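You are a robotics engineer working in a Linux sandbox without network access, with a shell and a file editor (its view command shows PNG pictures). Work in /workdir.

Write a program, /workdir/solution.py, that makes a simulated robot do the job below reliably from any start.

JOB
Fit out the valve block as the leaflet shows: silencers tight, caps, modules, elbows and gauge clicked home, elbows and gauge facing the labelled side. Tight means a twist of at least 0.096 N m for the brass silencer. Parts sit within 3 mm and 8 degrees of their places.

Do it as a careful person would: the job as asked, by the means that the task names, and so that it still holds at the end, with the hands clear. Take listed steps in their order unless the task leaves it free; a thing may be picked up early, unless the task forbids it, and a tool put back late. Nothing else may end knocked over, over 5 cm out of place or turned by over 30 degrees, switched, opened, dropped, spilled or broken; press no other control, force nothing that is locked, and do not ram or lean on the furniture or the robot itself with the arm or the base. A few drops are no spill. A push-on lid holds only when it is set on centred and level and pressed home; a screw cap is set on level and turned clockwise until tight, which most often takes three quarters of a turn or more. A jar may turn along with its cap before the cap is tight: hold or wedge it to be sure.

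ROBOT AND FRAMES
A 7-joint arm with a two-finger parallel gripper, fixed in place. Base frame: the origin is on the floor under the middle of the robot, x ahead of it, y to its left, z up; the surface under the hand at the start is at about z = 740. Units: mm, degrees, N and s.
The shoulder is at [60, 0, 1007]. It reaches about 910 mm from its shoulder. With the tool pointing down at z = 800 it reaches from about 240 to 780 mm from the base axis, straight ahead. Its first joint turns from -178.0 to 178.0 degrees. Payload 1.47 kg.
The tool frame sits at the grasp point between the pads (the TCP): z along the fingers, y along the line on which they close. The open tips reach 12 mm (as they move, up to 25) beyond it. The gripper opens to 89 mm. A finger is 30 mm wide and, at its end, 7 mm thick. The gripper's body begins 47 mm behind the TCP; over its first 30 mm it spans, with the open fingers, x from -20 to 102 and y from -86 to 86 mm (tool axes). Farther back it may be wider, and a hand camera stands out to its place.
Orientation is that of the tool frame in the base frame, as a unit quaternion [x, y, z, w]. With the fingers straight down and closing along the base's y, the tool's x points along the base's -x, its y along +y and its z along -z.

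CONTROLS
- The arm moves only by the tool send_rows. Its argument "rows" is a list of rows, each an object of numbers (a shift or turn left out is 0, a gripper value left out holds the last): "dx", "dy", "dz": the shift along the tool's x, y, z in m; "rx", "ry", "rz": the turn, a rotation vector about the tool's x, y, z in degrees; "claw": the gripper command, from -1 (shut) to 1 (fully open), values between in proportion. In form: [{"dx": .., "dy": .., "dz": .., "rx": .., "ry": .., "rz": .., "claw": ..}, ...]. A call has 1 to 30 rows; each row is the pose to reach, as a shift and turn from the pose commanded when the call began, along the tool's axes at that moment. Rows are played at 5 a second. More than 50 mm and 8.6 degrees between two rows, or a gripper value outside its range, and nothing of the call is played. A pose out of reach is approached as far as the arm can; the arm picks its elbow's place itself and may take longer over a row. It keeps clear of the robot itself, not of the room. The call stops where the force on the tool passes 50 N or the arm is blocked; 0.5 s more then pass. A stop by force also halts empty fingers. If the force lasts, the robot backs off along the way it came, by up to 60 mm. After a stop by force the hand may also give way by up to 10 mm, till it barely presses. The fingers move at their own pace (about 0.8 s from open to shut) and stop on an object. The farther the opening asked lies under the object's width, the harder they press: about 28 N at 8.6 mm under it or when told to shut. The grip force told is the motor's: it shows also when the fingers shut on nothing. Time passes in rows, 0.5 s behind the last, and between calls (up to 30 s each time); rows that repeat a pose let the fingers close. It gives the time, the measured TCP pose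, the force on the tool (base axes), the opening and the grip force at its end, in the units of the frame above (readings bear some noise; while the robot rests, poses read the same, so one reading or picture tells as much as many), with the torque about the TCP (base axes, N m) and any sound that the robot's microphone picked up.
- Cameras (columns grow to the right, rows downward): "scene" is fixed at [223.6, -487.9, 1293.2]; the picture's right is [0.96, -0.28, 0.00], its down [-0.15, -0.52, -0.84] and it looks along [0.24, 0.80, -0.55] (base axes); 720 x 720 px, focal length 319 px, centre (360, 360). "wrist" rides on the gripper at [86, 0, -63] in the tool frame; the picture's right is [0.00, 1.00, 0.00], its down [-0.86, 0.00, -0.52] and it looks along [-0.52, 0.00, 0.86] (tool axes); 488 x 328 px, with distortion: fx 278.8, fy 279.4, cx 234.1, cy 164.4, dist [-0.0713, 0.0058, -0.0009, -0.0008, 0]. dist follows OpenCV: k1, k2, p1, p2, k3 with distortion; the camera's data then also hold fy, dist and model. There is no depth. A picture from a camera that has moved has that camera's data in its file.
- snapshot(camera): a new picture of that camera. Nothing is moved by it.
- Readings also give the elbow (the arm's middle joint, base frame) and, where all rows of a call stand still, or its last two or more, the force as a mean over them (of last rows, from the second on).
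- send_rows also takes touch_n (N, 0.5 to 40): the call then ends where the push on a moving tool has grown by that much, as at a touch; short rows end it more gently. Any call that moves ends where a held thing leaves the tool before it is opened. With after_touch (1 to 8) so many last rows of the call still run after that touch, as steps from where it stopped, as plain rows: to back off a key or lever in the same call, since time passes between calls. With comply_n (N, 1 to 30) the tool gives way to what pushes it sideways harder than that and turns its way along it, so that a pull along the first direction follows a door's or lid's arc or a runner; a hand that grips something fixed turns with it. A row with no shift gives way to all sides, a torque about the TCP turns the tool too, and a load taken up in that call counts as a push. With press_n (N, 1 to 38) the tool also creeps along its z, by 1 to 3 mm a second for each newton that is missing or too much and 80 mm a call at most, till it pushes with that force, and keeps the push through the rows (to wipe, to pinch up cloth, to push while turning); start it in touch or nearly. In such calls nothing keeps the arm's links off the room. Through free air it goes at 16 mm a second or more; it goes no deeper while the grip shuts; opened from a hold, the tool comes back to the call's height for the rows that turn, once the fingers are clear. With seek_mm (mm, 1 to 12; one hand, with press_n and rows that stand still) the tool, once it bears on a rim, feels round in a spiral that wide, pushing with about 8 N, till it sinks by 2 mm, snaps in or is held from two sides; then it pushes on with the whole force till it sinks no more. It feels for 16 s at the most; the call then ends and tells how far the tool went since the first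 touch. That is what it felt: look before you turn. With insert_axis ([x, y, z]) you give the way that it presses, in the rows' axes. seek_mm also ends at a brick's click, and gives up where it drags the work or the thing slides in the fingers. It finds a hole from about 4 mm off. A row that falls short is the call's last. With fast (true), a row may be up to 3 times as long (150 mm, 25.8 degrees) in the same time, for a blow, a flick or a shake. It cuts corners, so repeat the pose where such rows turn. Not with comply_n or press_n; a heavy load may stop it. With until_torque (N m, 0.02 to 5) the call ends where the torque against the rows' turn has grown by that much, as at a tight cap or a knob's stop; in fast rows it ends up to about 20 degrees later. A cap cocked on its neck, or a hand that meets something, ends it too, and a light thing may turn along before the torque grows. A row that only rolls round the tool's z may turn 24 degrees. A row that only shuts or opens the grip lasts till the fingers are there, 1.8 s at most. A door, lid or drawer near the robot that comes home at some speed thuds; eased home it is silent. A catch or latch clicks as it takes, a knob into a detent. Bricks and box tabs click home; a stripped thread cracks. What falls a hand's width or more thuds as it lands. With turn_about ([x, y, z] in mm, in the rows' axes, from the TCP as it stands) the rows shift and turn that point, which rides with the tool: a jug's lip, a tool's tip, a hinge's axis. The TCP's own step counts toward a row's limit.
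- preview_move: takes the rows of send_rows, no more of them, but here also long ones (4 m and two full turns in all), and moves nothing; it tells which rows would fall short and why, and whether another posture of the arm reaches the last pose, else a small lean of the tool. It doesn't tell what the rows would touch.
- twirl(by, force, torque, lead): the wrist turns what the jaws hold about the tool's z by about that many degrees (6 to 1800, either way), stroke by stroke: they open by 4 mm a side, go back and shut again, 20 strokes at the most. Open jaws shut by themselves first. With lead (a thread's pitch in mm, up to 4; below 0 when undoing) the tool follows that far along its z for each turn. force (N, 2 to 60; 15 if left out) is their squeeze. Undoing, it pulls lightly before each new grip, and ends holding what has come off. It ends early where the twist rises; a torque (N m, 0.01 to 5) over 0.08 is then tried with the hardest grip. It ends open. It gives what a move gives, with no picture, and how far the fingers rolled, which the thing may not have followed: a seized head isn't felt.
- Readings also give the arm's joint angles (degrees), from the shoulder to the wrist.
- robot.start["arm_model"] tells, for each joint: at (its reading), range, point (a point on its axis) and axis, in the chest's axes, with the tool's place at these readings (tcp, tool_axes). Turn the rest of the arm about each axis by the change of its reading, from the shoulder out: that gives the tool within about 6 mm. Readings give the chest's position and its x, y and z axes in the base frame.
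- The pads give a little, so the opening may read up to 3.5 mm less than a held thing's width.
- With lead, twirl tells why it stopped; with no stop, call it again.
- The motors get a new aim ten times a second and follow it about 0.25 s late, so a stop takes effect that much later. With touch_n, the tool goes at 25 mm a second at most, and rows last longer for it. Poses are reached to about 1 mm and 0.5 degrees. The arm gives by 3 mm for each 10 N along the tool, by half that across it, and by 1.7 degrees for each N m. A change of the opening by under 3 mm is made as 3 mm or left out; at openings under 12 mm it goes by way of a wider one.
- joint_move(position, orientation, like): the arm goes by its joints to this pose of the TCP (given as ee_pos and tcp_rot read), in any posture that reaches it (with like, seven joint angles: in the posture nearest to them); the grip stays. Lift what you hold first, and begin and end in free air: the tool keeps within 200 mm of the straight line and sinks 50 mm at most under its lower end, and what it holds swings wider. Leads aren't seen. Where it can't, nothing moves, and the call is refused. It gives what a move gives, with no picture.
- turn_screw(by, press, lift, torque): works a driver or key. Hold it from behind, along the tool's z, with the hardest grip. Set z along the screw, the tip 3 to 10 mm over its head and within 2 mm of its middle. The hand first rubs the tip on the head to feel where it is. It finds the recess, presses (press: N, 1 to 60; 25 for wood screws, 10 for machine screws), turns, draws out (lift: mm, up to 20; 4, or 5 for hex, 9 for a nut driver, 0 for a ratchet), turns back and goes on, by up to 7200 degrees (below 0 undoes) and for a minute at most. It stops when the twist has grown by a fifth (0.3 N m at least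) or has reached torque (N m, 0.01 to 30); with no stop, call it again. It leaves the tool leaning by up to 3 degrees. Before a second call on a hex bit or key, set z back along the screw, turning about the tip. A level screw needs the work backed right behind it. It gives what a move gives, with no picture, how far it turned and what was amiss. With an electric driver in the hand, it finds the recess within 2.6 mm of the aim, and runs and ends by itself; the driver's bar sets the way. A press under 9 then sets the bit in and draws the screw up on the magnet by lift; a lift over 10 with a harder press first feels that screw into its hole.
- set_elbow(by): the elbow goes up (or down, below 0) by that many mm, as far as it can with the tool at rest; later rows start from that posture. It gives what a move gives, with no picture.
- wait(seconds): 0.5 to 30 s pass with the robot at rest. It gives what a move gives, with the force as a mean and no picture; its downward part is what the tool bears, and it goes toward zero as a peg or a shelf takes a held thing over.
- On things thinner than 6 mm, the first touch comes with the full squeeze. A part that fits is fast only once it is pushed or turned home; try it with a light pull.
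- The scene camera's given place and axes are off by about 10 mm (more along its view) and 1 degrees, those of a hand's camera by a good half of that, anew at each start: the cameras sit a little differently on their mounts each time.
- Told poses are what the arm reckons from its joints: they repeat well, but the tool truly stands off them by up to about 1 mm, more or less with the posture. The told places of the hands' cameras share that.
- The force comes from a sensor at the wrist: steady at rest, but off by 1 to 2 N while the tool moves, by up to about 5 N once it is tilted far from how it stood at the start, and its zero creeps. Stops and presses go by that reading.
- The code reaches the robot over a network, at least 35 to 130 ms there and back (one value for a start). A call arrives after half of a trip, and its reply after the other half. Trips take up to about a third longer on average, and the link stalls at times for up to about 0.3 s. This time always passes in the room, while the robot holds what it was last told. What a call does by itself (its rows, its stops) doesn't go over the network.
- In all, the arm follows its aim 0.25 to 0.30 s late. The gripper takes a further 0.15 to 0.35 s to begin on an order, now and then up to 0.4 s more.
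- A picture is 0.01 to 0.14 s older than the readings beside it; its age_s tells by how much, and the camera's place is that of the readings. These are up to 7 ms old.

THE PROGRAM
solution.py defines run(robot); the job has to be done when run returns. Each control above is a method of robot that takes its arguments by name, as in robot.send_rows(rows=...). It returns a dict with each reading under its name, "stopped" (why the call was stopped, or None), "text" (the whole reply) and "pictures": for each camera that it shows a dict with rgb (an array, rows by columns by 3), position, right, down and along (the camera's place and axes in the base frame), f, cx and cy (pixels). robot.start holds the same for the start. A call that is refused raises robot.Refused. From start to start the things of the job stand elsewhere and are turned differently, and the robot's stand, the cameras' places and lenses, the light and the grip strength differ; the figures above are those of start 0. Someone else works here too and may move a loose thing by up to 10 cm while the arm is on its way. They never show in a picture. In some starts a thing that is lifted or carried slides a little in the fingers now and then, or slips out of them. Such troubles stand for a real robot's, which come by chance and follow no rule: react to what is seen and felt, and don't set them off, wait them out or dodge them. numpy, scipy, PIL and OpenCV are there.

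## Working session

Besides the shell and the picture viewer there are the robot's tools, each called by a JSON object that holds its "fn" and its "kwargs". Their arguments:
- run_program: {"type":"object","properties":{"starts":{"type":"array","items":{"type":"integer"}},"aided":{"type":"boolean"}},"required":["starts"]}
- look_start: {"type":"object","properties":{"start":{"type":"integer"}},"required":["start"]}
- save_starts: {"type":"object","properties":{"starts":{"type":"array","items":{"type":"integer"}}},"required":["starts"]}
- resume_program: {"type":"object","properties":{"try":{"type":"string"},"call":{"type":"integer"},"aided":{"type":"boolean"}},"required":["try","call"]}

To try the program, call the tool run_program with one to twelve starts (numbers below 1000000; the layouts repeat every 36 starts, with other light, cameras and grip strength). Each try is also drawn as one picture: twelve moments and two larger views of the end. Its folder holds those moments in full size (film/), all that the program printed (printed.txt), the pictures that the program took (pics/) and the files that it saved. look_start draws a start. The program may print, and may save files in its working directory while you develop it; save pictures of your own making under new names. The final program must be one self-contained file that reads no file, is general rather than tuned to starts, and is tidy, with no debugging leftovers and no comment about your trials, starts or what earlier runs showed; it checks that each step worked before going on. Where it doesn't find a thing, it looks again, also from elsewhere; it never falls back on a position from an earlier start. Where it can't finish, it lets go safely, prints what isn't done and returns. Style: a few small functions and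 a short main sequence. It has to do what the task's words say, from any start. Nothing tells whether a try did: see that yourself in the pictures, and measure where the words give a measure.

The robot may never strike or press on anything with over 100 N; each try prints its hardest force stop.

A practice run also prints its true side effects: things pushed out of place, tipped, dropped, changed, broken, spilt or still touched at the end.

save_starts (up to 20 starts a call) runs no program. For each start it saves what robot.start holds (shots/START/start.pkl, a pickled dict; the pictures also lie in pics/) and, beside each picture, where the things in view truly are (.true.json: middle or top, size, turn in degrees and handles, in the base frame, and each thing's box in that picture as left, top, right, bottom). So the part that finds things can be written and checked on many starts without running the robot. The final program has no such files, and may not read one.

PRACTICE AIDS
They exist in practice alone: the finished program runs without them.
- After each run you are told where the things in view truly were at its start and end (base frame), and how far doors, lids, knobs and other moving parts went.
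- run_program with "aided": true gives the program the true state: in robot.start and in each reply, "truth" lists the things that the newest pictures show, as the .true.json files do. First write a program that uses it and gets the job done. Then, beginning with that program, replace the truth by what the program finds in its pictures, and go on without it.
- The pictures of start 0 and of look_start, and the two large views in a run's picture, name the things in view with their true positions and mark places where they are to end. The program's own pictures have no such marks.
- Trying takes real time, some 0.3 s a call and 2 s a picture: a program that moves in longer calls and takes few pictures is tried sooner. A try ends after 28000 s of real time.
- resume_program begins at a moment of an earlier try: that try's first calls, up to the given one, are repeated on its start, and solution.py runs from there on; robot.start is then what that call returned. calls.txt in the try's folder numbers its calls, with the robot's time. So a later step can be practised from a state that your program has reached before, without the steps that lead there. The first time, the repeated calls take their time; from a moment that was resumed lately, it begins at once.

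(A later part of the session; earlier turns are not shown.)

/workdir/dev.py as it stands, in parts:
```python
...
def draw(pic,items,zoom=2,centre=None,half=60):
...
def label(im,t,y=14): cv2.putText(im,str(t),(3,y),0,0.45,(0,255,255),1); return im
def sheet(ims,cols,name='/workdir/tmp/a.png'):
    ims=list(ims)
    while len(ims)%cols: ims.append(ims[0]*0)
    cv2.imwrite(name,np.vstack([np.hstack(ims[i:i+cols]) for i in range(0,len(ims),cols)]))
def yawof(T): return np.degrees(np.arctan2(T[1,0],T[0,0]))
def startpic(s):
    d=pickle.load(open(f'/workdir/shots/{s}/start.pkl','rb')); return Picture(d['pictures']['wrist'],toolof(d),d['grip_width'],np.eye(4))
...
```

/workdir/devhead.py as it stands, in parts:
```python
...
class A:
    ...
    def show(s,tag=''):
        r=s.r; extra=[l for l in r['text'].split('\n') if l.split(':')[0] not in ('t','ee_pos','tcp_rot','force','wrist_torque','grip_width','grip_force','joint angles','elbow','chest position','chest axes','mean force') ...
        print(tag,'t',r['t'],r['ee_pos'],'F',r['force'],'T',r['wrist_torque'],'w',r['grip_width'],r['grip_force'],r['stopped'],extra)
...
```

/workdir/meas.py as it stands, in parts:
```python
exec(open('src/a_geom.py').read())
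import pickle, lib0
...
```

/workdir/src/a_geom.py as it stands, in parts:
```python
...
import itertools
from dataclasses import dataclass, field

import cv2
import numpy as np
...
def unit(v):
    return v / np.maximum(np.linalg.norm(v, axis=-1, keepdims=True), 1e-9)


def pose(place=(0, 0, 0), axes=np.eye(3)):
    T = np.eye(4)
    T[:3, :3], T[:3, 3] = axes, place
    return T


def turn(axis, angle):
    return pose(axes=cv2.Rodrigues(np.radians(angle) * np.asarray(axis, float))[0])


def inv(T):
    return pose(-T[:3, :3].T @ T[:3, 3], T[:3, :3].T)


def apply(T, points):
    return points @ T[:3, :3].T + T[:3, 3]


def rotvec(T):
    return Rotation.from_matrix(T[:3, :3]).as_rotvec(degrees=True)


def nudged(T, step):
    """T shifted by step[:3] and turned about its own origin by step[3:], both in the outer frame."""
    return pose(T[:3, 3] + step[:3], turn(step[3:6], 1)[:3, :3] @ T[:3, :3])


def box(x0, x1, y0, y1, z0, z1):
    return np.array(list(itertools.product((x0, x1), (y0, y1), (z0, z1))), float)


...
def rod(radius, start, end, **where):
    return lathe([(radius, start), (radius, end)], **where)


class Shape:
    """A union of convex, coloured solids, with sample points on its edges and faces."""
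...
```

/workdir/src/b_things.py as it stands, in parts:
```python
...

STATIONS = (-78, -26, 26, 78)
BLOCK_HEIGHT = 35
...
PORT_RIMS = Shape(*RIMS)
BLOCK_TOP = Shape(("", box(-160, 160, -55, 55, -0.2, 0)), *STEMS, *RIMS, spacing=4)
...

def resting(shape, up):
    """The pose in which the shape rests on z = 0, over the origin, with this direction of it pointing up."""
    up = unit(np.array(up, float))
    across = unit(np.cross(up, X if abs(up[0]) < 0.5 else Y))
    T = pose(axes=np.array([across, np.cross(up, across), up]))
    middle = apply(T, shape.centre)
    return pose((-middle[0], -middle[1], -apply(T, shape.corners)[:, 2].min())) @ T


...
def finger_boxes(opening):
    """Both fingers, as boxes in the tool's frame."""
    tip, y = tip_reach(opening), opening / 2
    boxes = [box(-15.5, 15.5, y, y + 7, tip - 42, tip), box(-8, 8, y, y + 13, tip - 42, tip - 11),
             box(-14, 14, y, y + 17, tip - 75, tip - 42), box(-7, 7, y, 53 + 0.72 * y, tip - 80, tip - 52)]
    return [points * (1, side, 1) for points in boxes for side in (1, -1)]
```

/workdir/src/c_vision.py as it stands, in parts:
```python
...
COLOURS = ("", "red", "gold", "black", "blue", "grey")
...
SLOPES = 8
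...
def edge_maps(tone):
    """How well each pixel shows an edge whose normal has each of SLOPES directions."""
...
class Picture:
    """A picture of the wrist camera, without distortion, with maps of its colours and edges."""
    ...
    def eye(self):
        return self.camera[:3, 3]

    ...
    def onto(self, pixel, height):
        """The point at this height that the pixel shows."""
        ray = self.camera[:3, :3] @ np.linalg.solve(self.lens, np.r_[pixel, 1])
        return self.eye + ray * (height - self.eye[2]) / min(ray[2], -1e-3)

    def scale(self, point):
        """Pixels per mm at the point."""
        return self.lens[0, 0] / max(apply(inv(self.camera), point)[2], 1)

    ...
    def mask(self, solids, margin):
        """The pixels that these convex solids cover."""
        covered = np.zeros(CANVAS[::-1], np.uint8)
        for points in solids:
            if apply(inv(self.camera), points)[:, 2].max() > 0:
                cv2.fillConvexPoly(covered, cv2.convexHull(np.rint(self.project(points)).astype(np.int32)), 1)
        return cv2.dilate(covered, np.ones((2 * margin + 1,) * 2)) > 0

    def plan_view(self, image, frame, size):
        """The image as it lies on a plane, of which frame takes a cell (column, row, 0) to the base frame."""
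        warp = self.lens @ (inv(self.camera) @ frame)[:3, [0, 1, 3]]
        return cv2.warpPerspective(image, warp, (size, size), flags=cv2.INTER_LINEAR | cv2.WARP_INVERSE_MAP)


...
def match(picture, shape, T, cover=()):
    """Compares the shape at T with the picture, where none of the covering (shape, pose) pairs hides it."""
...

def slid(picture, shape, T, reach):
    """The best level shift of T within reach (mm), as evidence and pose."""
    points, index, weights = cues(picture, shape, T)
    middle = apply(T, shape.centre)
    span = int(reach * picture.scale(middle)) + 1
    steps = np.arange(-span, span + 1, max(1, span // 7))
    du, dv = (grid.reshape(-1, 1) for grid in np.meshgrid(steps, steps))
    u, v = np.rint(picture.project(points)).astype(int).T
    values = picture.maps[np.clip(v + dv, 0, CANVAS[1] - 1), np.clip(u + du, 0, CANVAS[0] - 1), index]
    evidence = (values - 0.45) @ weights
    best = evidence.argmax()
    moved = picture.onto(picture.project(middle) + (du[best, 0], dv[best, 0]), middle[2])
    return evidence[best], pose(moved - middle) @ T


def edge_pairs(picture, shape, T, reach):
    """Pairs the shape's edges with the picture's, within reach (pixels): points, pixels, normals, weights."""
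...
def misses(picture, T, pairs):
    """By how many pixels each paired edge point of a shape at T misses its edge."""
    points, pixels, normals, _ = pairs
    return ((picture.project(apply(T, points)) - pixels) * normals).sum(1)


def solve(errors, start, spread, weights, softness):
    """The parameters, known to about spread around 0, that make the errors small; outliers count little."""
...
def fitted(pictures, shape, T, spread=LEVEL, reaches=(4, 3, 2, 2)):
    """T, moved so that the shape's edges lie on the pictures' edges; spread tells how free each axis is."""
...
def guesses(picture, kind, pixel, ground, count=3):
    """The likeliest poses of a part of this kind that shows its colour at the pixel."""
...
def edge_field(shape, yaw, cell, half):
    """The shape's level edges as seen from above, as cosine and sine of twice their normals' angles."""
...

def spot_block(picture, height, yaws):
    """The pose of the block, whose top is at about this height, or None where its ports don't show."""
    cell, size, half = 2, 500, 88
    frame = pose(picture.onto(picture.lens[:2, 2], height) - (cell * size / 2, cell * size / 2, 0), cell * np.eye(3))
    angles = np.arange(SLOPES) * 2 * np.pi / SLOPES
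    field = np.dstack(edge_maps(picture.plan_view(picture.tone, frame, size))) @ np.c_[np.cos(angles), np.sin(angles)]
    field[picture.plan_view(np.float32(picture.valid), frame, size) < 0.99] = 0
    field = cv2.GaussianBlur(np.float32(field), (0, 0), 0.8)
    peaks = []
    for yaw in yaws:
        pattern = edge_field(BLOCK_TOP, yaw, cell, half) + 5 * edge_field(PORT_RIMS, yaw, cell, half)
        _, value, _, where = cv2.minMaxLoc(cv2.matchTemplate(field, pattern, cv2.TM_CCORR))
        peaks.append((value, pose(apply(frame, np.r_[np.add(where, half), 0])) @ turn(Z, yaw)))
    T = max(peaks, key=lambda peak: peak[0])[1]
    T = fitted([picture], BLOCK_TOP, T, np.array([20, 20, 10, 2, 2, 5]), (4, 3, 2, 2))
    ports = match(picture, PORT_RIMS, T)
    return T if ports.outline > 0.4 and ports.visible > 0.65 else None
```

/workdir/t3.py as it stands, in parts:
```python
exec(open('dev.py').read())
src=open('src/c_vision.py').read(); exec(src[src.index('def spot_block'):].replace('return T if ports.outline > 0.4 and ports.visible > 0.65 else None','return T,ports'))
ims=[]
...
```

View /workdir/tmp/a.png

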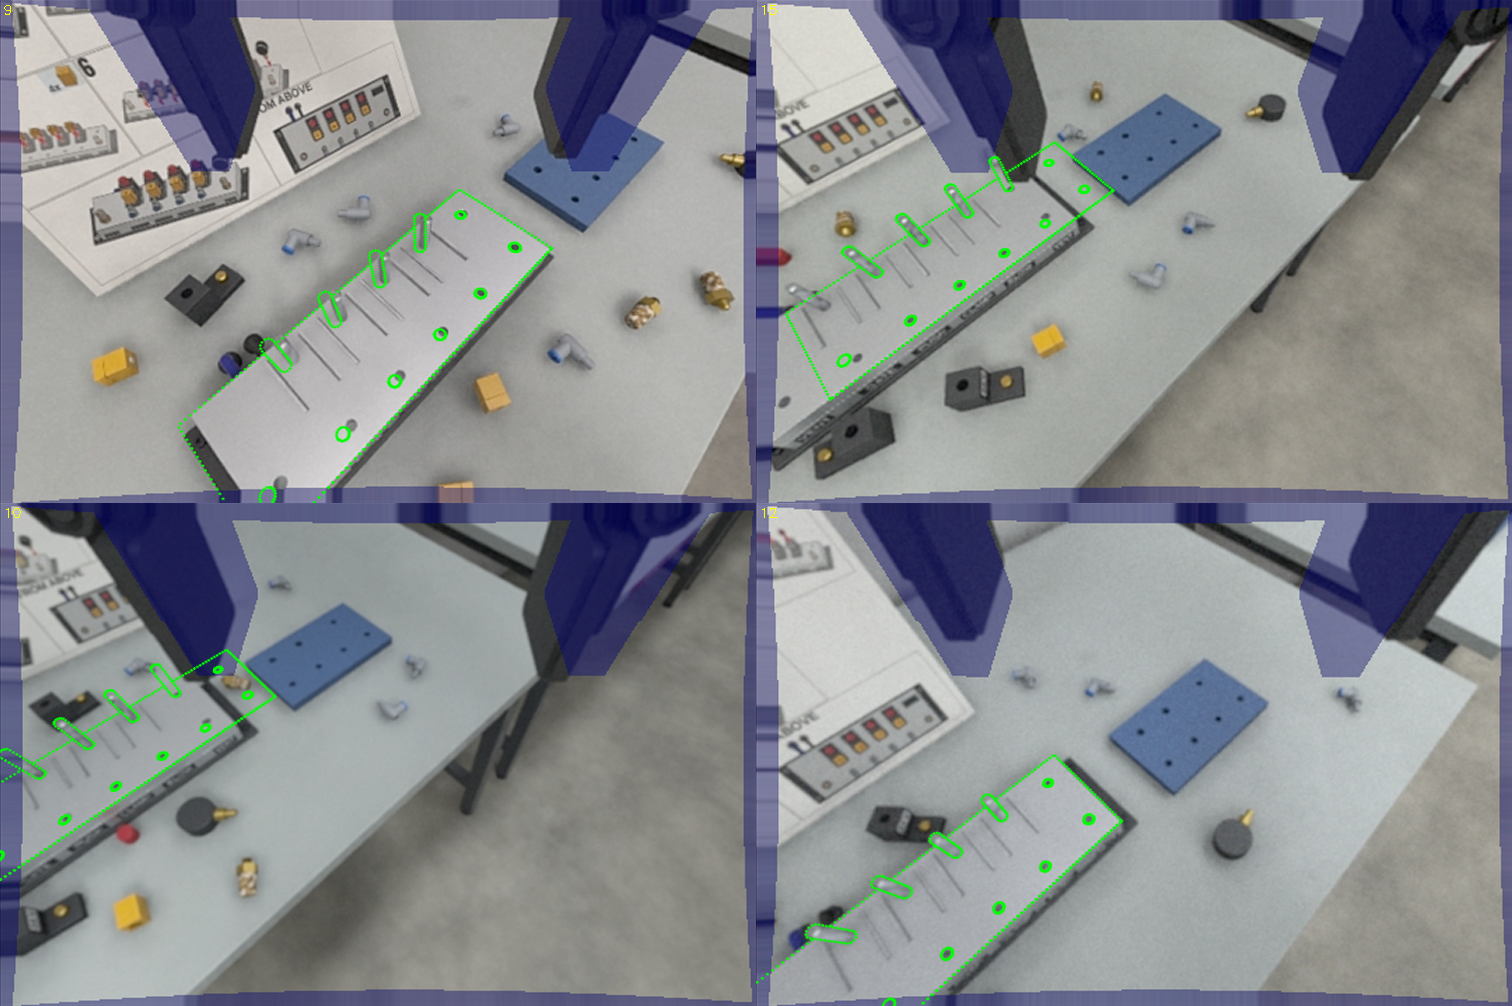

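```bash
cd /workdir && python - <<'E'
s=open('src/c_vision.py').read()
i=s.index('def spot_block')
s=s[:i]+'''def block_peak(picture, height):
    """Where the block's top, were it at this height, agrees best with the picture: agreement and pose."""
    cell, size, half = 2, 450, 88
    frame = pose(picture.onto(picture.lens[:2, 2], height) - (cell * size / 2, cell * size / 2, 0), cell * np.eye(3))
    angles = np.arange(SLOPES) * 2 * np.pi / SLOPES
    field = np.dstack(edge_maps(picture.plan_view(picture.tone, frame, size))) @ np.c_[np.cos(angles), np.sin(angles)]
    field[picture.plan_view(np.float32(picture.valid), frame, size) < 0.99] = 0
    field = cv2.GaussianBlur(np.float32(field), (0, 0), 0.8)
    peaks = []
    for yaw in np.arange(-180, 180, 1.5):
        pattern = edge_field(BLOCK_TOP, yaw, cell, half) + 5 * edge_field(PORT_RIMS, yaw, cell, half)
        _, value, _, where = cv2.minMaxLoc(cv2.matchTemplate(field, pattern, cv2.TM_CCORR))
        peaks.append((value, pose(apply(frame, np.r_[np.add(where, half), 0])) @ turn(Z, yaw)))
    return max(peaks, key=lambda peak: peak[0])


def block_in(picture, guess):
    """The block's pose as this picture shows it, or None where its ports don't show near the guess."""
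    T = fitted([picture], BLOCK_TOP, guess, np.array([20, 20, 10, 2, 2, 5]), (5, 4, 3, 2, 2))
    ports = match(picture, PORT_RIMS, T)
    return T if ports.outline > 0.66 and ports.visible > 0.5 else None


def spot_block(picture):
    """Searches the whole picture for the block."""
    peaks = [block_peak(picture, TABLE + BLOCK_HEIGHT + error) for error in (-16, -8, 0, 8, 16)]
    return block_in(picture, max(peaks, key=lambda peak: peak[0])[1])


def calibrated(sightings):
    """The camera's mount and the block's pose that explain all pairs of picture and block pose in it."""
    pictures = [picture for picture, _ in sightings]
    pairs = [edge_pairs(picture, BLOCK_TOP, T, 2) for picture, T in sightings]
    first = sightings[0][1]
    level = pose((*first[:2, 3], TABLE + BLOCK_HEIGHT)) @ turn(Z, heading(first[:3, 0]))

    def errors(x):
        for picture in pictures:
            picture.camera = picture.told @ nudged(np.eye(4), x[:6])
        return np.concatenate([misses(p, nudged(level, x[6:]), q) for p, q in zip(pictures, pairs)])

    x, spread = np.zeros(12), np.array([4, 4, 4, 0.4, 0.4, 0.4, 50, 50, 2, 0.01, 0.01, 5])
    for softness in (20, 3, 0.7):
        x = solve(errors, x, spread, np.concatenate([q[3] for q in pairs]), softness)
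    errors(x)
    return nudged(np.eye(4), x[:6]), nudged(level, x[6:])


def spot_leaflet(pictures, block):
    """The leaflet's pose behind the block, or None where it doesn't show."""
    def evidence(T):
        return sum(match(picture, LEAFLET, T).evidence for picture in pictures)

    tried = [block @ pose((x, y, -BLOCK_HEIGHT)) @ turn(Z, yaw)
             for x in (-80, 0, 80) for y in (170, 230, 290) for yaw in np.arange(-27, 28, 1.5)]
    found = sorted((slid(pictures[0], LEAFLET, T, 45, 15) for T in tried), key=lambda guess: -guess[0])
    T = max((fitted(pictures, LEAFLET, T) for _, T in found[:12]), key=evidence)
    return T if match(pictures[0], LEAFLET, T).outline > 0.5 else None
'''
s=s.replace('def slid(picture, shape, T, reach):','def slid(picture, shape, T, reach, steps_each_way=7):').replace('span // 7','span // steps_each_way')
open('src/c_vision.py','w').write(s)
s=open('src/a_geom.py').read()
s=s.replace('''def nudged(''','''def heading(v):
    return np.degrees(np.arctan2(v[1], v[0]))


def nudged(''')
open('src/a_geom.py','w').write(s)
s=open('src/b_things.py').read()
s=s.replace('''STATIONS =''','''TABLE = 740
STATIONS =''')
s=s.replace('''

def resting(''','''LEAFLET = Shape(("", box(-210, 210, 0, 1, 0, 297) @ turn(X, 27)[:3, :3]), spacing=6)
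LEAFLET_STEPS = [box(-215, 215, z / 2 - 20, 200, 0, z + 5) for z in range(25, 270, 20)]


def resting(''')
s+='''

HAND_BOXES = [box(-25, 25, -52, 52, -77, -47), box(-37, 37, -52, 52, -160, -77), box(-57, -30, -22, 22, -120, -80),
              box(66, 97, -19, 19, -103, -60), box(97, 109, -19, 19, -103, -68), box(37, 66, -12, 12, -130, -85),
              box(-42, 42, -42, 42, -220, -160)]


def skin(corners, spacing):
    """Points all over a box."""
    low, high = corners.min(0), corners.max(0)
    points = np.array(list(itertools.product(*(np.linspace(a, b, int((b - a) / spacing) + 2) for a, b in zip(low, high)))))
    return points[((points == low) | (points == high)).any(1)]


@cache
def finger_points(opening):
    return np.vstack([skin(corners, 4) for corners in finger_boxes(opening)[:4]])


@cache
def hand_points(opening):
    return np.vstack([finger_points(opening)] + [skin(corners, 9) for corners in finger_boxes(opening)[4:] + HAND_BOXES])
'''
open('src/b_things.py','w').write(s)
s=open('src/a_geom.py').read()
s=s.replace("from dataclasses import dataclass, field\n","from dataclasses import dataclass\nfrom functools import cache\n")
open('src/a_geom.py','w').write(s)
E
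cat > t2.py <<'E'
exec(open('dev.py').read())
ims=[];out={}
for s in (0,2,3,4,5,6,7,8,9,11,12,16,17,19):
    t=time.time();p=startpic(s); T=spot_block(p)
    if T is None: print(s,None); continue
    t1=time.time()
    M,B=calibrated([(p,T)]); Lf=spot_leaflet([p],B); out[s]=(M,B,Lf)
    print(s,B[:3,3],round(yawof(B),1),M[:3,3],rotvec(M),None if Lf is None else ((inv(B)@Lf)[:2,3],yawof(inv(B)@Lf).round(),match(p,LEAFLET,Lf).outline.round(2)),'%.1f %.1f'%(t1-t,time.time()-t1))
    ims.append(label(draw(p,[(BLOCK_TOP,B)]+([] if Lf is None else [(LEAFLET,Lf)]),0.72),s))
pickle.dump(out,open('tmp/blocks.pkl','wb')); sheet(ims,4)
E
python t2.py
```

```text
0 [454.75 304.65 776.89] -45.6 [ 0.01 -3.92  6.45] [-0.25 -0.33 -0.2 ] (array([  8.47, 207.7 ]), np.float64(-7.0), np.float64(0.76)) 11.6 10.1
2 [ 441.54 -152.01  776.07] -89.6 [ 0.   -2.2   3.67] [ 0.5  -0.02 -0.01] (array([-23.21, 211.7 ]), np.float64(-3.0), np.float64(0.81)) 10.0 9.8
3 [493.46 418.64 774.93] -45.0 [ 0.    0.14 -0.25] [-0.1  -0.01 -0.01] (array([-68.74, 194.66]), np.float64(-6.0), np.float64(0.81)) 9.8 6.7
4 [455.78 379.22 774.47] -45.4 [-0.    1.11 -1.8 ] [ 0.3 -0.  -0. ] (array([132.59, 212.88]), np.float64(1.0), np.float64(0.64)) 11.1 9.7
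5 [487.92 253.01 775.14] -90.0 [-0.   -0.3   0.48] [-0.07  0.06  0.04] (array([ 94.18, 254.6 ]), np.float64(1.0), np.float64(0.81)) 11.4 8.9
6 [ 446.47 -208.57  773.66] -90.4 [-0.02  2.77 -4.58] [0.04 0.49 0.3 ] (array([ 51.13, 193.79]), np.float64(-9.0), np.float64(0.82)) 10.7 4.7
7 [486.62 -96.33 774.84] -89.7 [ 0.01  0.32 -0.55] [-0.35 -0.32 -0.19] (array([-87.91, 227.53]), np.float64(8.0), np.float64(0.72)) 11.1 8.5
8 [631.59 -97.5  776.37] -90.2 [ 0.01 -2.81  4.68] [ 0.3  -0.45 -0.28] (array([-121.64,  221.86]), np.float64(-8.0), np.float64(0.75)) 9.9 5.5
9 [499.86 275.31 772.87] -44.9 [ 0.01  4.37 -7.3 ] [-0.38 -0.14 -0.08] (array([ 33. , 213.5]), np.float64(-5.0), np.float64(0.79)) 9.5 4.6
11 [529.79 193.01 775.49] -89.6 [-0.   -1.    1.68] [0.26 0.11 0.07] (array([-76.92, 249.75]), np.float64(-0.0), np.float64(0.81)) 10.1 5.8
12 [373.44 374.09 777.57] -44.6 [ 0.03 -5.31  8.82] [ 0.42 -0.36 -0.22] (array([-73.67, 195.15]), np.float64(2.0), np.float64(0.78)) 11.3 5.2
16 [590.51 -51.17 775.14] -90.9 [ 0.01 -0.28  0.47] [ 0.07 -0.13 -0.08] (array([ 37.67, 196.31]), np.float64(6.0), np.float64(0.83)) 11.1 6.9
17 [380.63 381.47 773.83] -45.0 [-0.01  2.43 -3.99] [0.24 0.21 0.13] (array([-62.5 , 230.75]), np.float64(0.0), np.float64(0.7)) 10.6 5.7
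19 [433.33 -51.42 776.2 ] -90.1 [-0.01 -2.48  4.1 ] [-0.06  0.11  0.06] (array([  2.74, 250.31]), np.float64(-2.0), np.float64(0.84)) 10.8 7.6
```

View /workdir/tmp/a.png

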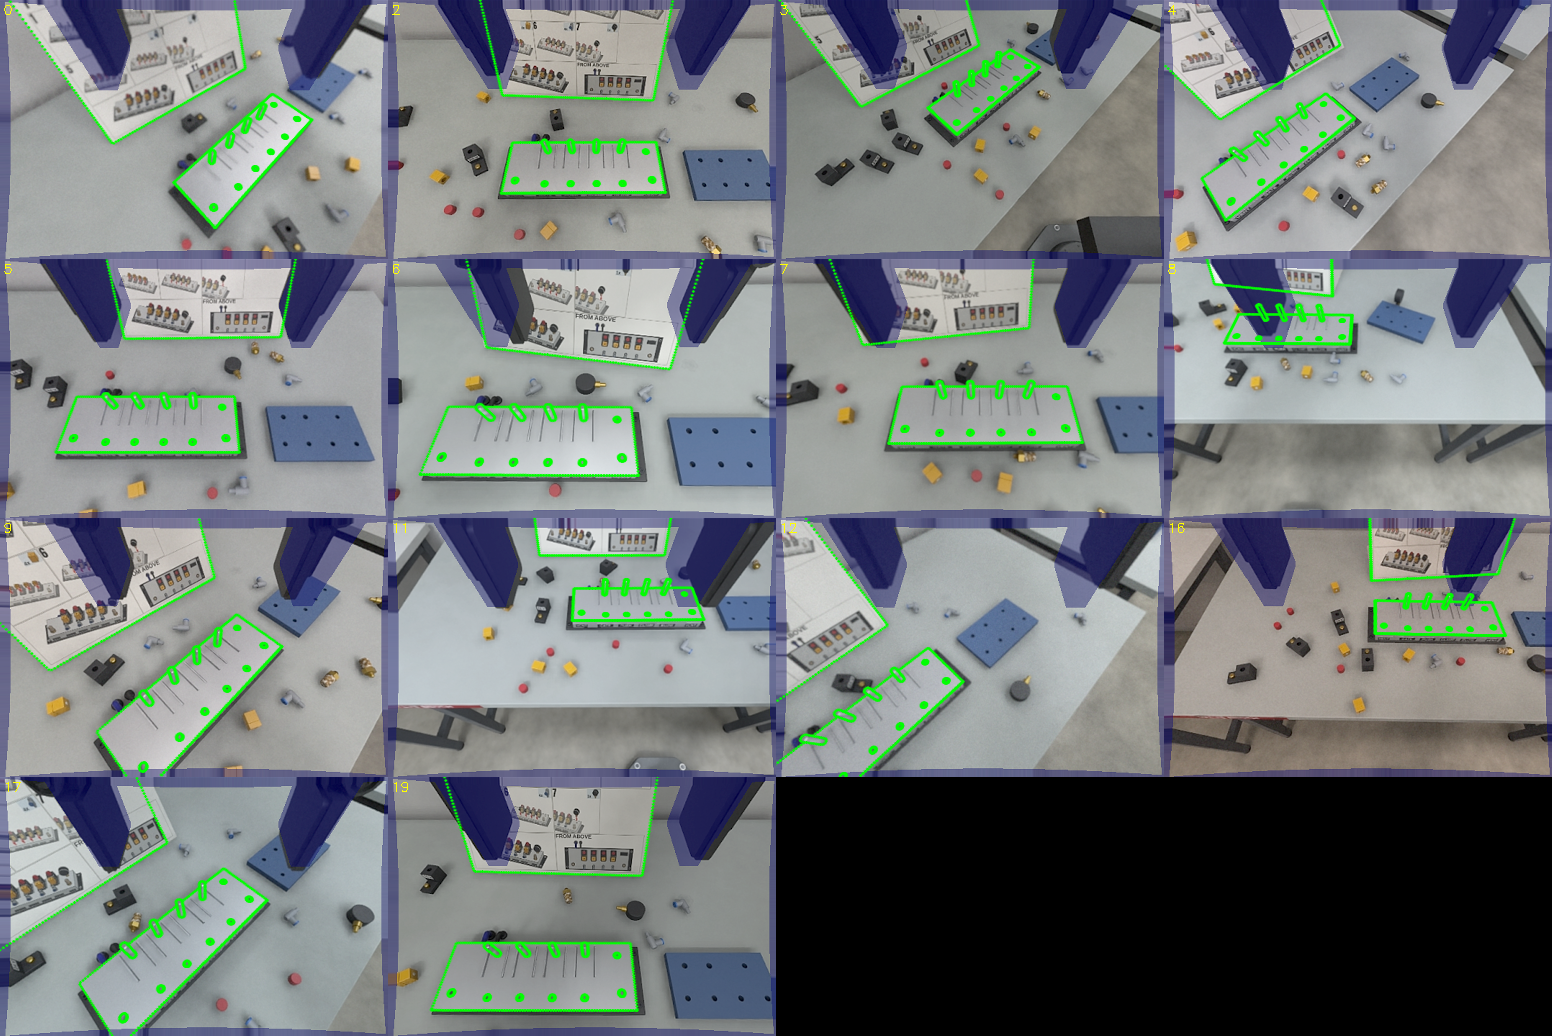

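```bash
cd /workdir && sed -i 's/for x in (-80, 0, 80) for y in (170, 230, 290) for yaw in np.arange(-27, 28, 1.5)\]/for x in (-120, -40, 40, 120) for y in (190, 260) for yaw in np.arange(-21, 22, 1.5)]/; s/    for yaw in np.arange(-180, 180, 1.5):/    for yaw in np.arange(-180, 30, 1.5):/' src/c_vision.py
cat > src/d_arm.py <<'E'


# ---------------------------------------------------------------- the arm

WIDE_OPEN = 89


class Setback(Exception):
    """A step did not go as planned; it may be tried again."""


class Arm:
    """The robot's controls in terms of poses, and its kinematics."""

    def __init__(self, robot):
        self.robot, self.sounds = robot, []
        model, chest = robot.start["arm_model"], np.array(robot.start["chest position"])
        self.zero, self.limits = np.array(model["at"]), np.array(model["range"], float).T
        self.axes, self.pivots = unit(np.array(model["axis"], float)), np.array(model["point"]) + chest
        self.home = pose(model["tcp"] + chest, Rotation.from_matrix(np.transpose(model["tool_axes"])).as_matrix())
        self.shoulder = self.pivots[1]
        self._note(robot.start)

    def _note(self, reply):
        self.tool = pose(reply["ee_pos"], Rotation.from_quat(reply["tcp_rot"]).as_matrix())
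        self.joints, self.opening = np.array(reply["joint angles"]), reply["grip_width"]
        self.force, self.reply = np.array(reply.get("mean force", reply["force"])), reply
        return reply

    def call(self, control, **arguments):
        try:
            return self._note(getattr(self.robot, control)(**arguments))
        except self.robot.Refused as refusal:
            raise Setback(f"{control} was refused: {refusal}")

    def forward(self, joints):
        """The tool's pose at these joint angles, with a point and the direction of each joint's axis."""
        R, shift, pivots, axes = np.eye(3), np.zeros(3), [], []
        for axis, pivot, angle in zip(self.axes, self.pivots, np.radians(joints - self.zero)):
            pivots.append(R @ pivot + shift)
            axes.append(R @ axis)
            R = R @ cv2.Rodrigues(axis * angle)[0]
            shift = pivots[-1] - R @ pivot
        return pose(shift, R) @ self.home, np.array(pivots), np.array(axes)

    def posture(self, target, near=None):
        """Joint angles for the tool's pose, elbow up and clear of their limits, or None."""
        if near is None:
            bearing = heading(target[:3, 3] - self.shoulder)
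            roll = (bearing - heading(target[:3, 1]) + 90) % 360 - 180
            near = np.array([bearing, 15, 0, 105, 0, 60, np.clip(roll, -160, 160)])
        joints, ease = near, np.array([1, 1, 0.15, 1, 1, 1, 1])
        for _ in range(30):
            tool, pivots, axes = self.forward(joints)
            error = np.r_[(target - tool)[:3, 3] / 300, cv2.Rodrigues(target[:3, :3] @ tool[:3, :3].T)[0].ravel()]
            if np.abs(error).max() < 1e-3:
                return joints
            slopes = np.r_[np.cross(axes, tool[:3, 3] - pivots).T / 300, axes.T] * ease
            step = ease * (slopes.T @ np.linalg.solve(slopes @ slopes.T + 1e-3 * np.eye(6), error))
            step *= min(1, 0.5 / np.abs(step).max())
            joints = np.clip(joints + np.degrees(step), self.limits[0] + 8, self.limits[1] - 8)
        return None

    def link_points(self, joints):
        """Points round the forearm and the wrist."""
        pivots = self.forward(joints)[1]
        line = np.vstack([np.linspace(pivots[3], pivots[5], 8), np.linspace(pivots[5], pivots[6], 3)])
        return (line[:, None] + 55 * np.vstack([np.eye(3), -np.eye(3)])).reshape(-1, 3)

    def swing(self, goal):
        """Goes straight in joint angles, in stretches that are short enough to keep to that line."""
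        start = self.joints
        count = int((np.abs(goal - start) / (40, 30, 40, 40, 50, 40, 120)).max()) + 1
        for joints in np.linspace(start, goal, count + 1)[1:]:
            tool = self.forward(joints)[0]
            reply = self.call("joint_move", position=tool[:3, 3].tolist(), like=joints.tolist(),
                              orientation=Rotation.from_matrix(tool[:3, :3]).as_quat().tolist())
            if reply["stopped"]:
                raise Setback(f"the arm was stopped on its way: {reply['stopped']}")

    def glide(self, target, pace=15, **options):
        """Goes straight to the tool's pose, by pace mm in a row; tells whether it was stopped."""
        way = inv(self.tool) @ target
        step = np.r_[way[:3, 3] / 1000, rotvec(way)]
        count = int(max(np.linalg.norm(way[:3, 3]) / pace, np.linalg.norm(step[3:]) / 6)) + 1
        for done in range(0, count, 30):
            rows = [dict(zip(("dx", "dy", "dz", "rx", "ry", "rz"), (step * row / count).tolist()))
                    for row in range(1, min(30, count - done) + 1)]
            if self.call("send_rows", rows=rows, **options)["stopped"]:
                return True
        return False

    def shift(self, by, pace=15, **options):
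        return self.glide(pose(by) @ self.tool, pace, **options)

    def settle(self, target):
        """Goes to the tool's pose through free air, and makes up for what is missing."""
        for _ in range(3):
            miss = inv(self.tool) @ target
            if np.linalg.norm(miss[:3, 3]) < 0.35 and np.linalg.norm(rotvec(miss)) < 0.3:
                return
            if self.glide(target):
                raise Setback(f"the arm was stopped: {self.reply['stopped']}")
        if np.linalg.norm((self.tool - target)[:3, 3]) > 1.5:
            raise Setback("the arm fell short of its aim")

    def grip(self, opening):
        self.call("send_rows", rows=[{"claw": float(np.clip(2 * opening / WIDE_OPEN - 1, -1, 1))}])
E
cat > src/e_bench.py <<'E'


# ---------------------------------------------------------------- what is known of the bench

MAP_SIZE = 2000
MAP = pose((-600, -1000, 0))        # takes a cell of a map to the base frame
BOARD_HEIGHT = 15


@dataclass(eq=False)
class Part:
    kind: Kind
    pose: np.ndarray
    sharpness: float = 0            # pixels per mm in the picture that its pose is from
    seated: bool = False

    @property
    def centre(self):
        return apply(self.pose, self.kind.shape.centre)

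    @property
    def solids(self):
        return [apply(self.pose, points) for points in self.kind.shape.solids]


class Relief:
    """The height of everything over the table, cell by cell, widened by a margin."""

    def __init__(self, ground, solids, margin):
        self.heights = ground.copy()
        for points in solids:
            outline = cv2.convexHull(self.cells(points).astype(np.int32))
            column, row, width, depth = cv2.boundingRect(outline)
            patch = np.zeros((depth, width), np.float32)
            cv2.fillConvexPoly(patch, outline - (column, row), float(points[:, 2].max()))
            under = self.heights[row:row + depth, column:column + width]
            np.maximum(under, patch, out=under)
        self.heights = cv2.dilate(self.heights, np.ones((2 * margin + 1,) * 2))

    @staticmethod
    def cells(points):
        return np.clip(np.rint(points[..., :2] - MAP[:2, 3]).astype(int), 0, MAP_SIZE - 1)

    def at(self, points):
        cells = self.cells(points)
        return self.heights[cells[..., 1], cells[..., 0]]

    def clearance(self, points):
        """By how much the lowest of the points stands over what is under it."""
        return (points[..., 2] - self.at(points)).min(-1)


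class Bench:
    """The block, the leaflet, the fitting board and the parts, as far as they were seen."""

    def __init__(self, shoulder):
        self.block = self.leaflet = None
        self.column = rod(80, TABLE, shoulder[2] + 60, at=(*shoulder[:2], 0))
        self.board = np.zeros((MAP_SIZE, MAP_SIZE), bool)
        self.parts = []

    @property
    def table(self):
        return TABLE if self.block is None else self.block[2, 3] - BLOCK_HEIGHT

    def fixtures(self):
        """Shape and pose of all that stays where it is."""
        things = [(BLOCK, self.block), (LEAFLET, self.leaflet)]
        return ([(shape, T) for shape, T in things if T is not None]
                + [(part.kind.shape, part.pose) for part in self.parts if part.seated])

    def relief(self, margin, without=None):
        solids = [apply(self.block, points) for points in BLOCK.solids] if self.block is not None else []
        solids += [points for part in self.parts if part is not without for points in part.solids]
        if self.leaflet is not None:
            solids += [apply(self.leaflet, points) for points in LEAFLET_STEPS]
        return Relief(np.float32(self.table + BOARD_HEIGHT * self.board), solids + [self.column], margin)

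    def ground(self, picture, pixel):
        """The height of the surface on which a part that shows at this pixel rests."""
        x, y, _ = apply(inv(self.block), picture.onto(pixel, self.block[2, 3] + 10))
        if abs(x) < 160 and abs(y) < 55:
            return self.block[2, 3]
        column, row = Relief.cells(picture.onto(pixel, self.table + BOARD_HEIGHT + 10))
        return self.table + BOARD_HEIGHT * self.board[row, column]

    def in_work_area(self, point):
        x, y, _ = apply(inv(self.block), point)
        return abs(x) < 680 and -400 < y < 400

    def overlaps(self, part, others):
        """Whether the part reaches well into the block or into one of the others."""
        inner = apply(part.pose, part.kind.shape.faces[:, 0] - 3 * part.kind.shape.faces[:, 1])
        things = [(BLOCK, self.block)] + [(other.kind.shape, other.pose) for other in others]
        return any((shape.distance(apply(inv(T), inner)) < 0).mean() > 0.15 for shape, T in things
                   if np.linalg.norm(apply(T, shape.centre) - part.centre) < shape.radius + part.kind.shape.radius)

    def cover(self, part):
        """What may hide the part."""
        near = [other for other in self.parts if other is not part and np.linalg.norm(other.centre - part.centre) < 90]
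        return [(BLOCK, self.block)] + [(other.kind.shape, other.pose) for other in near]

    def compare(self, picture, part):
        return match(picture, part.kind.shape, part.pose, self.cover(part))

    def take_in(self, picture):
        """Brings the board and the loose parts up to date, as far as the picture shows them."""
        self._note_board(picture)
        for part in [part for part in self.parts if not part.seated]:
            self._follow(picture, part)
        for colour in ("black", "gold", "red", "blue"):
            for pixel in self._blobs(picture, colour):
                self._identify(picture, colour, pixel)

    def _note_board(self, picture):
        fixed = picture.mask([apply(T, points) for shape, T in self.fixtures() for points in shape.solids], 4)
        blue = np.uint8((picture.maps[..., COLOURS.index("blue")] > 0.6) & ~fixed)
        level = pose((0, 0, self.table + BOARD_HEIGHT)) @ MAP
        board = cv2.morphologyEx(picture.plan_view(blue, level, MAP_SIZE), cv2.MORPH_OPEN, np.ones((17, 17)))
        board = cv2.morphologyEx(board, cv2.MORPH_CLOSE, np.ones((45, 45)))
        seen = picture.plan_view(np.uint8(picture.valid & ~fixed), level, MAP_SIZE)
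        near = cv2.circle(np.zeros_like(seen), Relief.cells(picture.eye).tolist(), int(1.3 * (picture.eye[2] - self.table)), 1, -1)
        self.board = np.where(cv2.erode(seen, np.ones((19, 19))) & near, board > 0, self.board)

    def _follow(self, picture, part):
        """Refits a known part, or forgets it if it is no longer there."""
        sharpness, before = picture.scale(part.centre), self.compare(picture, part)
        if before.visible < 0.75 or sharpness < 0.7:
            return
        old = part.pose
        part.pose = fitted([picture], part.kind.shape, slid(picture, part.kind.shape, old, 4)[1])
        if not plausible(self.compare(picture, part)):
            self.parts.remove(part)
        elif sharpness < 0.8 * part.sharpness and plausible(before):
            part.pose = old
        else:
            part.sharpness = sharpness

    def _explained(self, picture):
        """The pixels of all that is known, but for the block's top."""
        top = picture.mask([apply(self.block, box(-158, 158, -53, 53, 0, 0))], 0)
        block = picture.mask([apply(self.block, points) for points in BLOCK.solids], 2) & ~top
        others = [points for part in self.parts for points in part.solids] + [apply(self.leaflet, LEAFLET.corners)]
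        return block | picture.mask(others, 4) | ~picture.valid

    def _blobs(self, picture, colour):
        """The middles of the patches of this colour that nothing known explains."""
        least, most = {"black": (300, 9000), "gold": (90, 3000), "red": (60, 2000), "blue": (6, 260)}[colour]
        patches = np.uint8((picture.maps[..., COLOURS.index(colour)] > 0.5) & ~self._explained(picture))
        if colour == "black":
            patches = cv2.morphologyEx(patches, cv2.MORPH_OPEN, np.ones((7, 7)))
        _, _, sizes, middles = cv2.connectedComponentsWithStats(patches)
        for size, pixel in zip(sizes[1:, 4], middles[1:]):
            point = picture.onto(pixel, self.table + 10)
            sharpness = picture.scale(point)
            if sharpness > 0.55 and least < size / sharpness ** 2 < most and self.in_work_area(point):
                yield pixel

    def _identify(self, picture, colour, pixel):
        """Adds the part that best explains a patch of colour, if there is one."""
        ground = self.ground(picture, pixel)
        found = [Part(kind, fitted([picture], kind.shape, T)) for kind in KINDS if kind.colour == colour
                 for T in guesses(picture, kind, pixel, ground)]
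        found = [(self.compare(picture, part), part) for part in found if not self.overlaps(part, self.parts)]
        found = [(agreement, part) for agreement, part in found if plausible(agreement) and agreement.visible > 0.7]
        if found:
            part = max(found, key=lambda pair: pair[0].evidence)[1]
            part.sharpness = picture.scale(part.centre)
            self.parts.append(part)


def plausible(agreement):
    return agreement.colour > 0.6 and agreement.outline > 0.4
E
cat > src/f_worker.py <<'E'


# ---------------------------------------------------------------- moving about and looking

def camera_pose(point, bearing, slant, distance):
    """A camera that looks at the point, toward this bearing and this far off straight down."""
    axes = (turn(Z, bearing) @ turn(Y, 180 - slant) @ turn(Z, 90))[:3, :3]
    return pose(point - distance * axes[:, 2], axes)


class Worker:
    """The arm and its camera at the bench."""

    def __init__(self, robot):
        self.arm = Arm(robot)
        self.bench = Bench(self.arm.shoulder)
        self.mount = np.eye(4)
        self.first = Picture(robot.start["pictures"]["wrist"], self.arm.tool, self.arm.opening, self.mount)
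        self.told_camera = inv(self.arm.tool) @ self.first.told
        self.held = self.hold = None        # the part in the hand, and its pose in the tool's frame
        self.chance = np.random.default_rng(0)

    def photograph(self):
        shot = self.arm.robot.snapshot(camera="wrist")["pictures"]["wrist"]
        return Picture(shot, self.arm.tool, self.arm.opening, self.mount)

    def body(self):
        """Points on the hand and on what it holds, in the tool's frame."""
        points = hand_points(round(self.arm.opening))
        return points if self.held is None else np.vstack([points, apply(self.hold, self.held.kind.shape.corners)])

    def raised(self, tool, relief):
        """The tool's pose, lifted until the hand is well clear of everything."""
        return pose(max(0, 25 - relief.clearance(apply(tool, self.body()))) * Z) @ tool

    def passes(self, corners, relief):
        """Whether the arm keeps clear of everything on the way through these postures."""
        body = self.body()[::2]
        for start, end in zip(corners, corners[1:]):
            for joints in np.linspace(start, end, int(np.abs(end - start).max() / 2.5) + 2):
                if relief.clearance(np.vstack([apply(self.arm.forward(joints)[0], body), self.arm.link_points(joints)])) < 12:
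                    return False
        return True

    def travel(self, target):
        """Goes over everything to the target, or to where the hand is just clear above it."""
        arm, relief = self.arm, self.bench.relief(15, self.held)
        over, rise = self.raised(target, relief), self.raised(arm.tool, relief)
        goal = arm.posture(over)
        if goal is None:
            raise Setback("the place is out of reach")
        if rise[2, 3] > arm.tool[2, 3] + 5:
            arm.glide(rise)
        for lean in (0, 4, 8, 15, 25, 40):
            back = lean * np.eye(7)[1]
            route = [arm.joints, arm.joints - back, goal - back, goal] if lean else [arm.joints, goal]
            if self.passes(route, relief):
                for joints in route[1:]:
                    arm.swing(joints)
                return over
        raise Setback("there is no free way")

    def viewpoint(self, point, bearing, slant, distance):
        """The free and reachable pose of the tool that comes nearest to giving this view."""
        relief, body = self.bench.relief(15, self.held), self.body()
        changes = itertools.product(range(-180, 180, 20), range(-60, 61, 10), (0, 40, 80, 140))
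        for swerve, tip, farther in sorted(changes, key=lambda c: abs(c[0]) / 2 + abs(c[1]) + c[2] / 2.5):
            if -25 <= slant + tip <= 60:
                camera = camera_pose(point, bearing + swerve, slant + tip, distance + farther)
                tool = camera @ inv(self.told_camera @ self.mount)
                if relief.clearance(apply(tool, body)) > 25 and self.arm.posture(tool) is not None:
                    yield tool

    def look(self, point, bearing, slant, distance):
        """Takes a picture of the point, from as near as can be to this view."""
        for tool in itertools.islice(self.viewpoint(point, bearing, slant, distance), 0, 12, 3):
            try:
                self.travel(tool)
            except Setback:
                continue
            self.arm.call("wait", seconds=0.5)
            return self.photograph()
        raise Setback("no view of the place can be had")

    def bearing(self, point):
        return heading(point - self.arm.shoulder)


def high_views(worker):
    """Pictures from high over the bench, all round."""
    yield worker.first
    for radius, bearing in itertools.product((330, 450), (0, 35, -35, 65, -65)):
        place = apply(turn(Z, bearing), np.array([radius, 0, 0])) + (*worker.arm.shoulder[:2], TABLE + 370)
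        worker.travel(pose(place) @ turn(Z, bearing) @ turn(Y, 180))
        yield worker.photograph()


def find_block(worker):
    """Finds the block and the leaflet behind it from high above; gives the sightings of the block."""
    bench = worker.bench
    for picture in high_views(worker):
        seen = spot_block(picture)
        if seen is not None:
            break
    else:
        raise Setback("the block is nowhere to be seen")
    sightings = [(picture, seen)]
    worker.mount, bench.block = calibrated(sightings)
    for aside, swerve in ((0, 0), (-80, 15), (80, -15)):
        place = apply(bench.block, np.array([aside, -60, 335]))
        bearing = heading(bench.block[:3, 1]) + swerve
        worker.travel(pose(place) @ turn(Z, bearing) @ turn(Y, 180))
        picture = worker.photograph()
        bench.leaflet = spot_leaflet([picture], bench.block)
        if bench.leaflet is not None:
            return sightings
    raise Setback("the leaflet is nowhere to be seen")


def calibrate(worker, sightings):
    """Views the block from several sides, to learn where it is and how the camera sits on the hand."""
    bench = worker.bench
    views = ((0, 0, 0, 270), (0, 0, 50, 230), (-50, 60, 30, 230), (-50, 60, -10, 250), (50, -60, 30, 230),
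             (50, -60, -10, 250), (-30, 110, 30, 250), (30, -110, 30, 250))
    for x, swerve, slant, distance in views:
        picture = worker.look(apply(bench.block, np.array([x, -10, 0])), heading(bench.block[:3, 1]) + swerve, slant, distance)
        seen = block_in(picture, slid(picture, BLOCK_TOP, bench.block, 16, 14)[1])
        if seen is not None:
            sightings.append((picture, seen))
            worker.mount, bench.block = calibrated(sightings)
    if len(sightings) < 5:
        raise Setback("the block's ports show too poorly")


def survey(worker, swerve=0):
    """Looks over all of the bench for loose parts."""
    bench = worker.bench
    for row, y in enumerate((-200, -30, 140)):
        for x in (-450, -150, 150, 450)[::(-1) ** row]:
            point = apply(bench.block, np.array([x, y, -BLOCK_HEIGHT]))
            with suppress(Setback):
                bench.take_in(worker.look(point, heading(bench.block[:3, 1]) + swerve, 10, 290))
E
sed -i 's/^from dataclasses import dataclass$/from contextlib import suppress\nfrom dataclasses import dataclass/' src/a_geom.py
cat > src/z_dev.py <<'E'


# ---- DEV
import pickle, time, traceback
np.set_printoptions(precision=2, suppress=True, linewidth=200)
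LOG = []
_photo = Worker.photograph
def photograph(self):
    shot = self.arm.robot.snapshot(camera="wrist")
    p = Picture(shot["pictures"]["wrist"], self.arm.tool, self.arm.opening, self.mount)
    b = self.bench
    rec = dict(shot=shot["pictures"]["wrist"], tool=self.arm.tool, opening=self.arm.opening, mount=self.mount, block=b.block, leaflet=b.leaflet,
               parts=[(q.kind.name, q.pose, q.seated, q.sharpness) for q in b.parts], hold=self.hold, held=self.held and self.held.kind.name, truth=shot.get('truth'), t=self.arm.reply['t'],
               where=[f.name for f in traceback.extract_stack()[-5:-1]])
    p.number = len(LOG); LOG.append(1)
    with open('log.pkl', 'ab') as f: pickle.dump(rec, f)
    return p
Worker.photograph = photograph
_call = Arm.call
STD = ('t','ee_pos','tcp_rot','force','wrist_torque','grip_width','grip_force','joint angles','elbow','chest position','chest axes','mean force')
def call(self, control, **a):
    try: r = _call(self, control, **a)
    except Setback as e:
        with open('trace.txt', 'a') as f: print('REFUSED', control, e, a, file=f)
        raise
    extra = [l for l in r['text'].split('\n') if l.split(':')[0] not in STD and not l.startswith("joints allow")]
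    o = {k: v for k, v in a.items() if k not in ('rows', 'position', 'orientation', 'like')}
    if 'like' in a: o['dq'] = np.round(np.array(r['joint angles']) - a['like']).astype(int).tolist()
    if 'rows' in a: o['n'] = len(a['rows']); o['last'] = [round(v * (1000 if k[0] == 'd' else 1), 1) for k, v in a['rows'][-1].items()]
    with open('trace.txt', 'a') as f:
        print(r['t'], 'p%d' % len(LOG), traceback.extract_stack()[-3].name, control, o, r['ee_pos'], 'F', r['force'], 'T', r['wrist_torque'], 'w', r['grip_width'], r['grip_force'], r['stopped'] or '', extra or '', file=f)
    return r
Arm.call = call
E
cat > build.sh <<'E'
#!/bin/bash
# usage: build.sh [extra files]; concatenates the pieces
cd /workdir; cat src/[a-y]_*.py "$@" > solution.py; python -m py_compile solution.py
E
chmod +x build.sh
cat > tmp/main1.py <<'E'
def run(robot):
    w = Worker(robot)
    s = find_block(w); print('found', w.arm.reply['t'], w.bench.block[:3,3], len(LOG))
    calibrate(w, s); print('cal', w.arm.reply['t'], len(s), w.bench.block[:3,3], heading(w.bench.block[:3,0]), w.mount[:3,3], rotvec(w.mount), len(LOG))
    survey(w); print('survey', w.arm.reply['t'], [sum(p.kind is k for p in w.bench.parts) for k in KINDS])
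E
cat >> dev.py <<'E'
KN={k.name:k for k in KINDS}
def load(run):
    out=[]
    with open(glob.glob(f'/workdir/runs/{run}*/log.pkl')[0],'rb') as f:
        while True:
            try: out.append(pickle.load(f))
            except EOFError: return out
def pic(r,mount=None): return Picture(r['shot'],r['tool'],r['opening'],r['mount'] if mount is None else mount)
class FakeRobot:
    def __init__(s,n): s.start=pickle.load(open(f'/workdir/shots/{n}/start.pkl','rb'))
E
cat > t4.py <<'E'
exec(open('dev.py').read())
w=Worker(FakeRobot(2)); print(w.arm.pivots, w.arm.shoulder, w.told_camera)
M,B,Lf=pickle.load(open('tmp/blocks.pkl','rb'))[2]
w.bench.block,w.bench.leaflet,w.mount=B,Lf,M
print(camera_pose(np.zeros(3),0,31,100))
t=time.time(); v=next(w.viewpoint(B[:3,3],0,10,270)); print(v,time.time()-t)
t=time.time(); q=w.arm.posture(v); print(q,time.time()-t)
t=time.time(); print(w.passes([w.arm.joints,q],w.bench.relief(15)),time.time()-t)
p=startpic(2); p.camera=p.told@M
t=time.time(); w.bench.take_in(p); print(time.time()-t)
for q in w.bench.parts: print(q.kind.name,q.centre,w.bench.compare(p,q))
sheet([draw(p,[(q.kind.shape,q.pose) for q in w.bench.parts],2.5)],1)
E
python t4.py
```

```text
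[[  60.1    0.  1006.9]
 [  60.1    0.  1006.9]
 [ -28.    66.6 1278.3]
 [  14.3   42.6 1297.9]
 [ 312.6 -130.8 1363.4]
 [ 312.6 -130.8 1363.4]
 [ 378.  -169.7 1266.4]] [  60.1    0.  1006.9] [[  0.    -0.86  -0.52  86.4 ]
 [  1.     0.     0.    -0.1 ]
 [  0.    -0.52   0.86 -62.3 ]
 [  0.     0.     0.     1.  ]]
[[ -0.     0.86   0.52 -51.5 ]
 [  1.     0.     0.     0.  ]
 [ -0.     0.52  -0.86  85.72]
 [  0.     0.     0.     1.  ]]
[[  -0.94    0.     -0.35  454.93]
 [   0.      1.      0.   -152.  ]
 [   0.35    0.     -0.94  957.13]
 [   0.      0.      0.      1.  ]] 0.06937146186828613
[-17.6    7.64  -0.01 107.66  -6.12  84.54 164.19] 0.00048041343688964844
True 0.023337841033935547
2.5438737869262695
coil [461.57  88.99 758.17] Match(evidence=np.float64(2271.374282218085), colour=np.float64(0.8835963397151426), outline=np.float64(0.7493083201190425), visible=np.float64(0.9999999998486528))
coil [576.99 -78.74 758.17] Match(evidence=np.float64(1677.0508091267345), colour=np.float64(0.954100814868591), outline=np.float64(0.773016374713281), visible=np.float64(0.9999999997715773))
silencer [ 295.56 -389.44  749.96] Match(evidence=np.float64(347.1079863336849), colour=np.float64(0.850257432743874), outline=np.float64(0.5729929843905286), visible=np.float64(0.820346552300616))
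module [322.54 -88.34 751.07] Match(evidence=np.float64(626.5857038146848), colour=np.float64(0.9946046425858158), outline=np.float64(0.6129977969283387), visible=np.float64(0.9999999996019092))
module [424.88 158.91 751.07] Match(evidence=np.float64(833.1985931034793), colour=np.float64(0.9960159729296543), outline=np.float64(0.6508510869731164), visible=np.float64(0.9999999996737912))
cap [315.78 -32.96 748.12] Match(evidence=np.float64(384.71766121358877), colour=np.float64(0.9036923906846047), outline=np.float64(0.7948320918947089), visible=np.float64(0.9999999990261681))
cap [354.66  56.72 748.12] Match(evidence=np.float64(493.8830898198741), colour=np.float64(0.9483617035272253), outline=np.float64(0.7292279979791985), visible=np.float64(0.9999999993459892))
cap [359.21 113.68 748.12] Match(evidence=np.float64(469.3489333849315), colour=np.float64(0.936958601642783), outline=np.float64(0.7030148136548187), visible=np.float64(0.9999999993618395))
elbow [ 300.01 -492.29  748.07] Match(evidence=np.float64(270.8022374096779), colour=np.float64(0.7742305334125145), outline=np.float64(0.5693591272388803), visible=np.float64(0.8939887359314891))
elbow [ 334.14 -220.58  748.07] Match(evidence=np.float64(75.15252827518782), colour=np.float64(0.6925378869682559), outline=np.float64(0.43886880671608897), visible=np.float64(0.999999999467589))
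```

```bash
cd /workdir && ./build.sh src/z_dev.py tmp/main1.py
```

```text
(no output)
```

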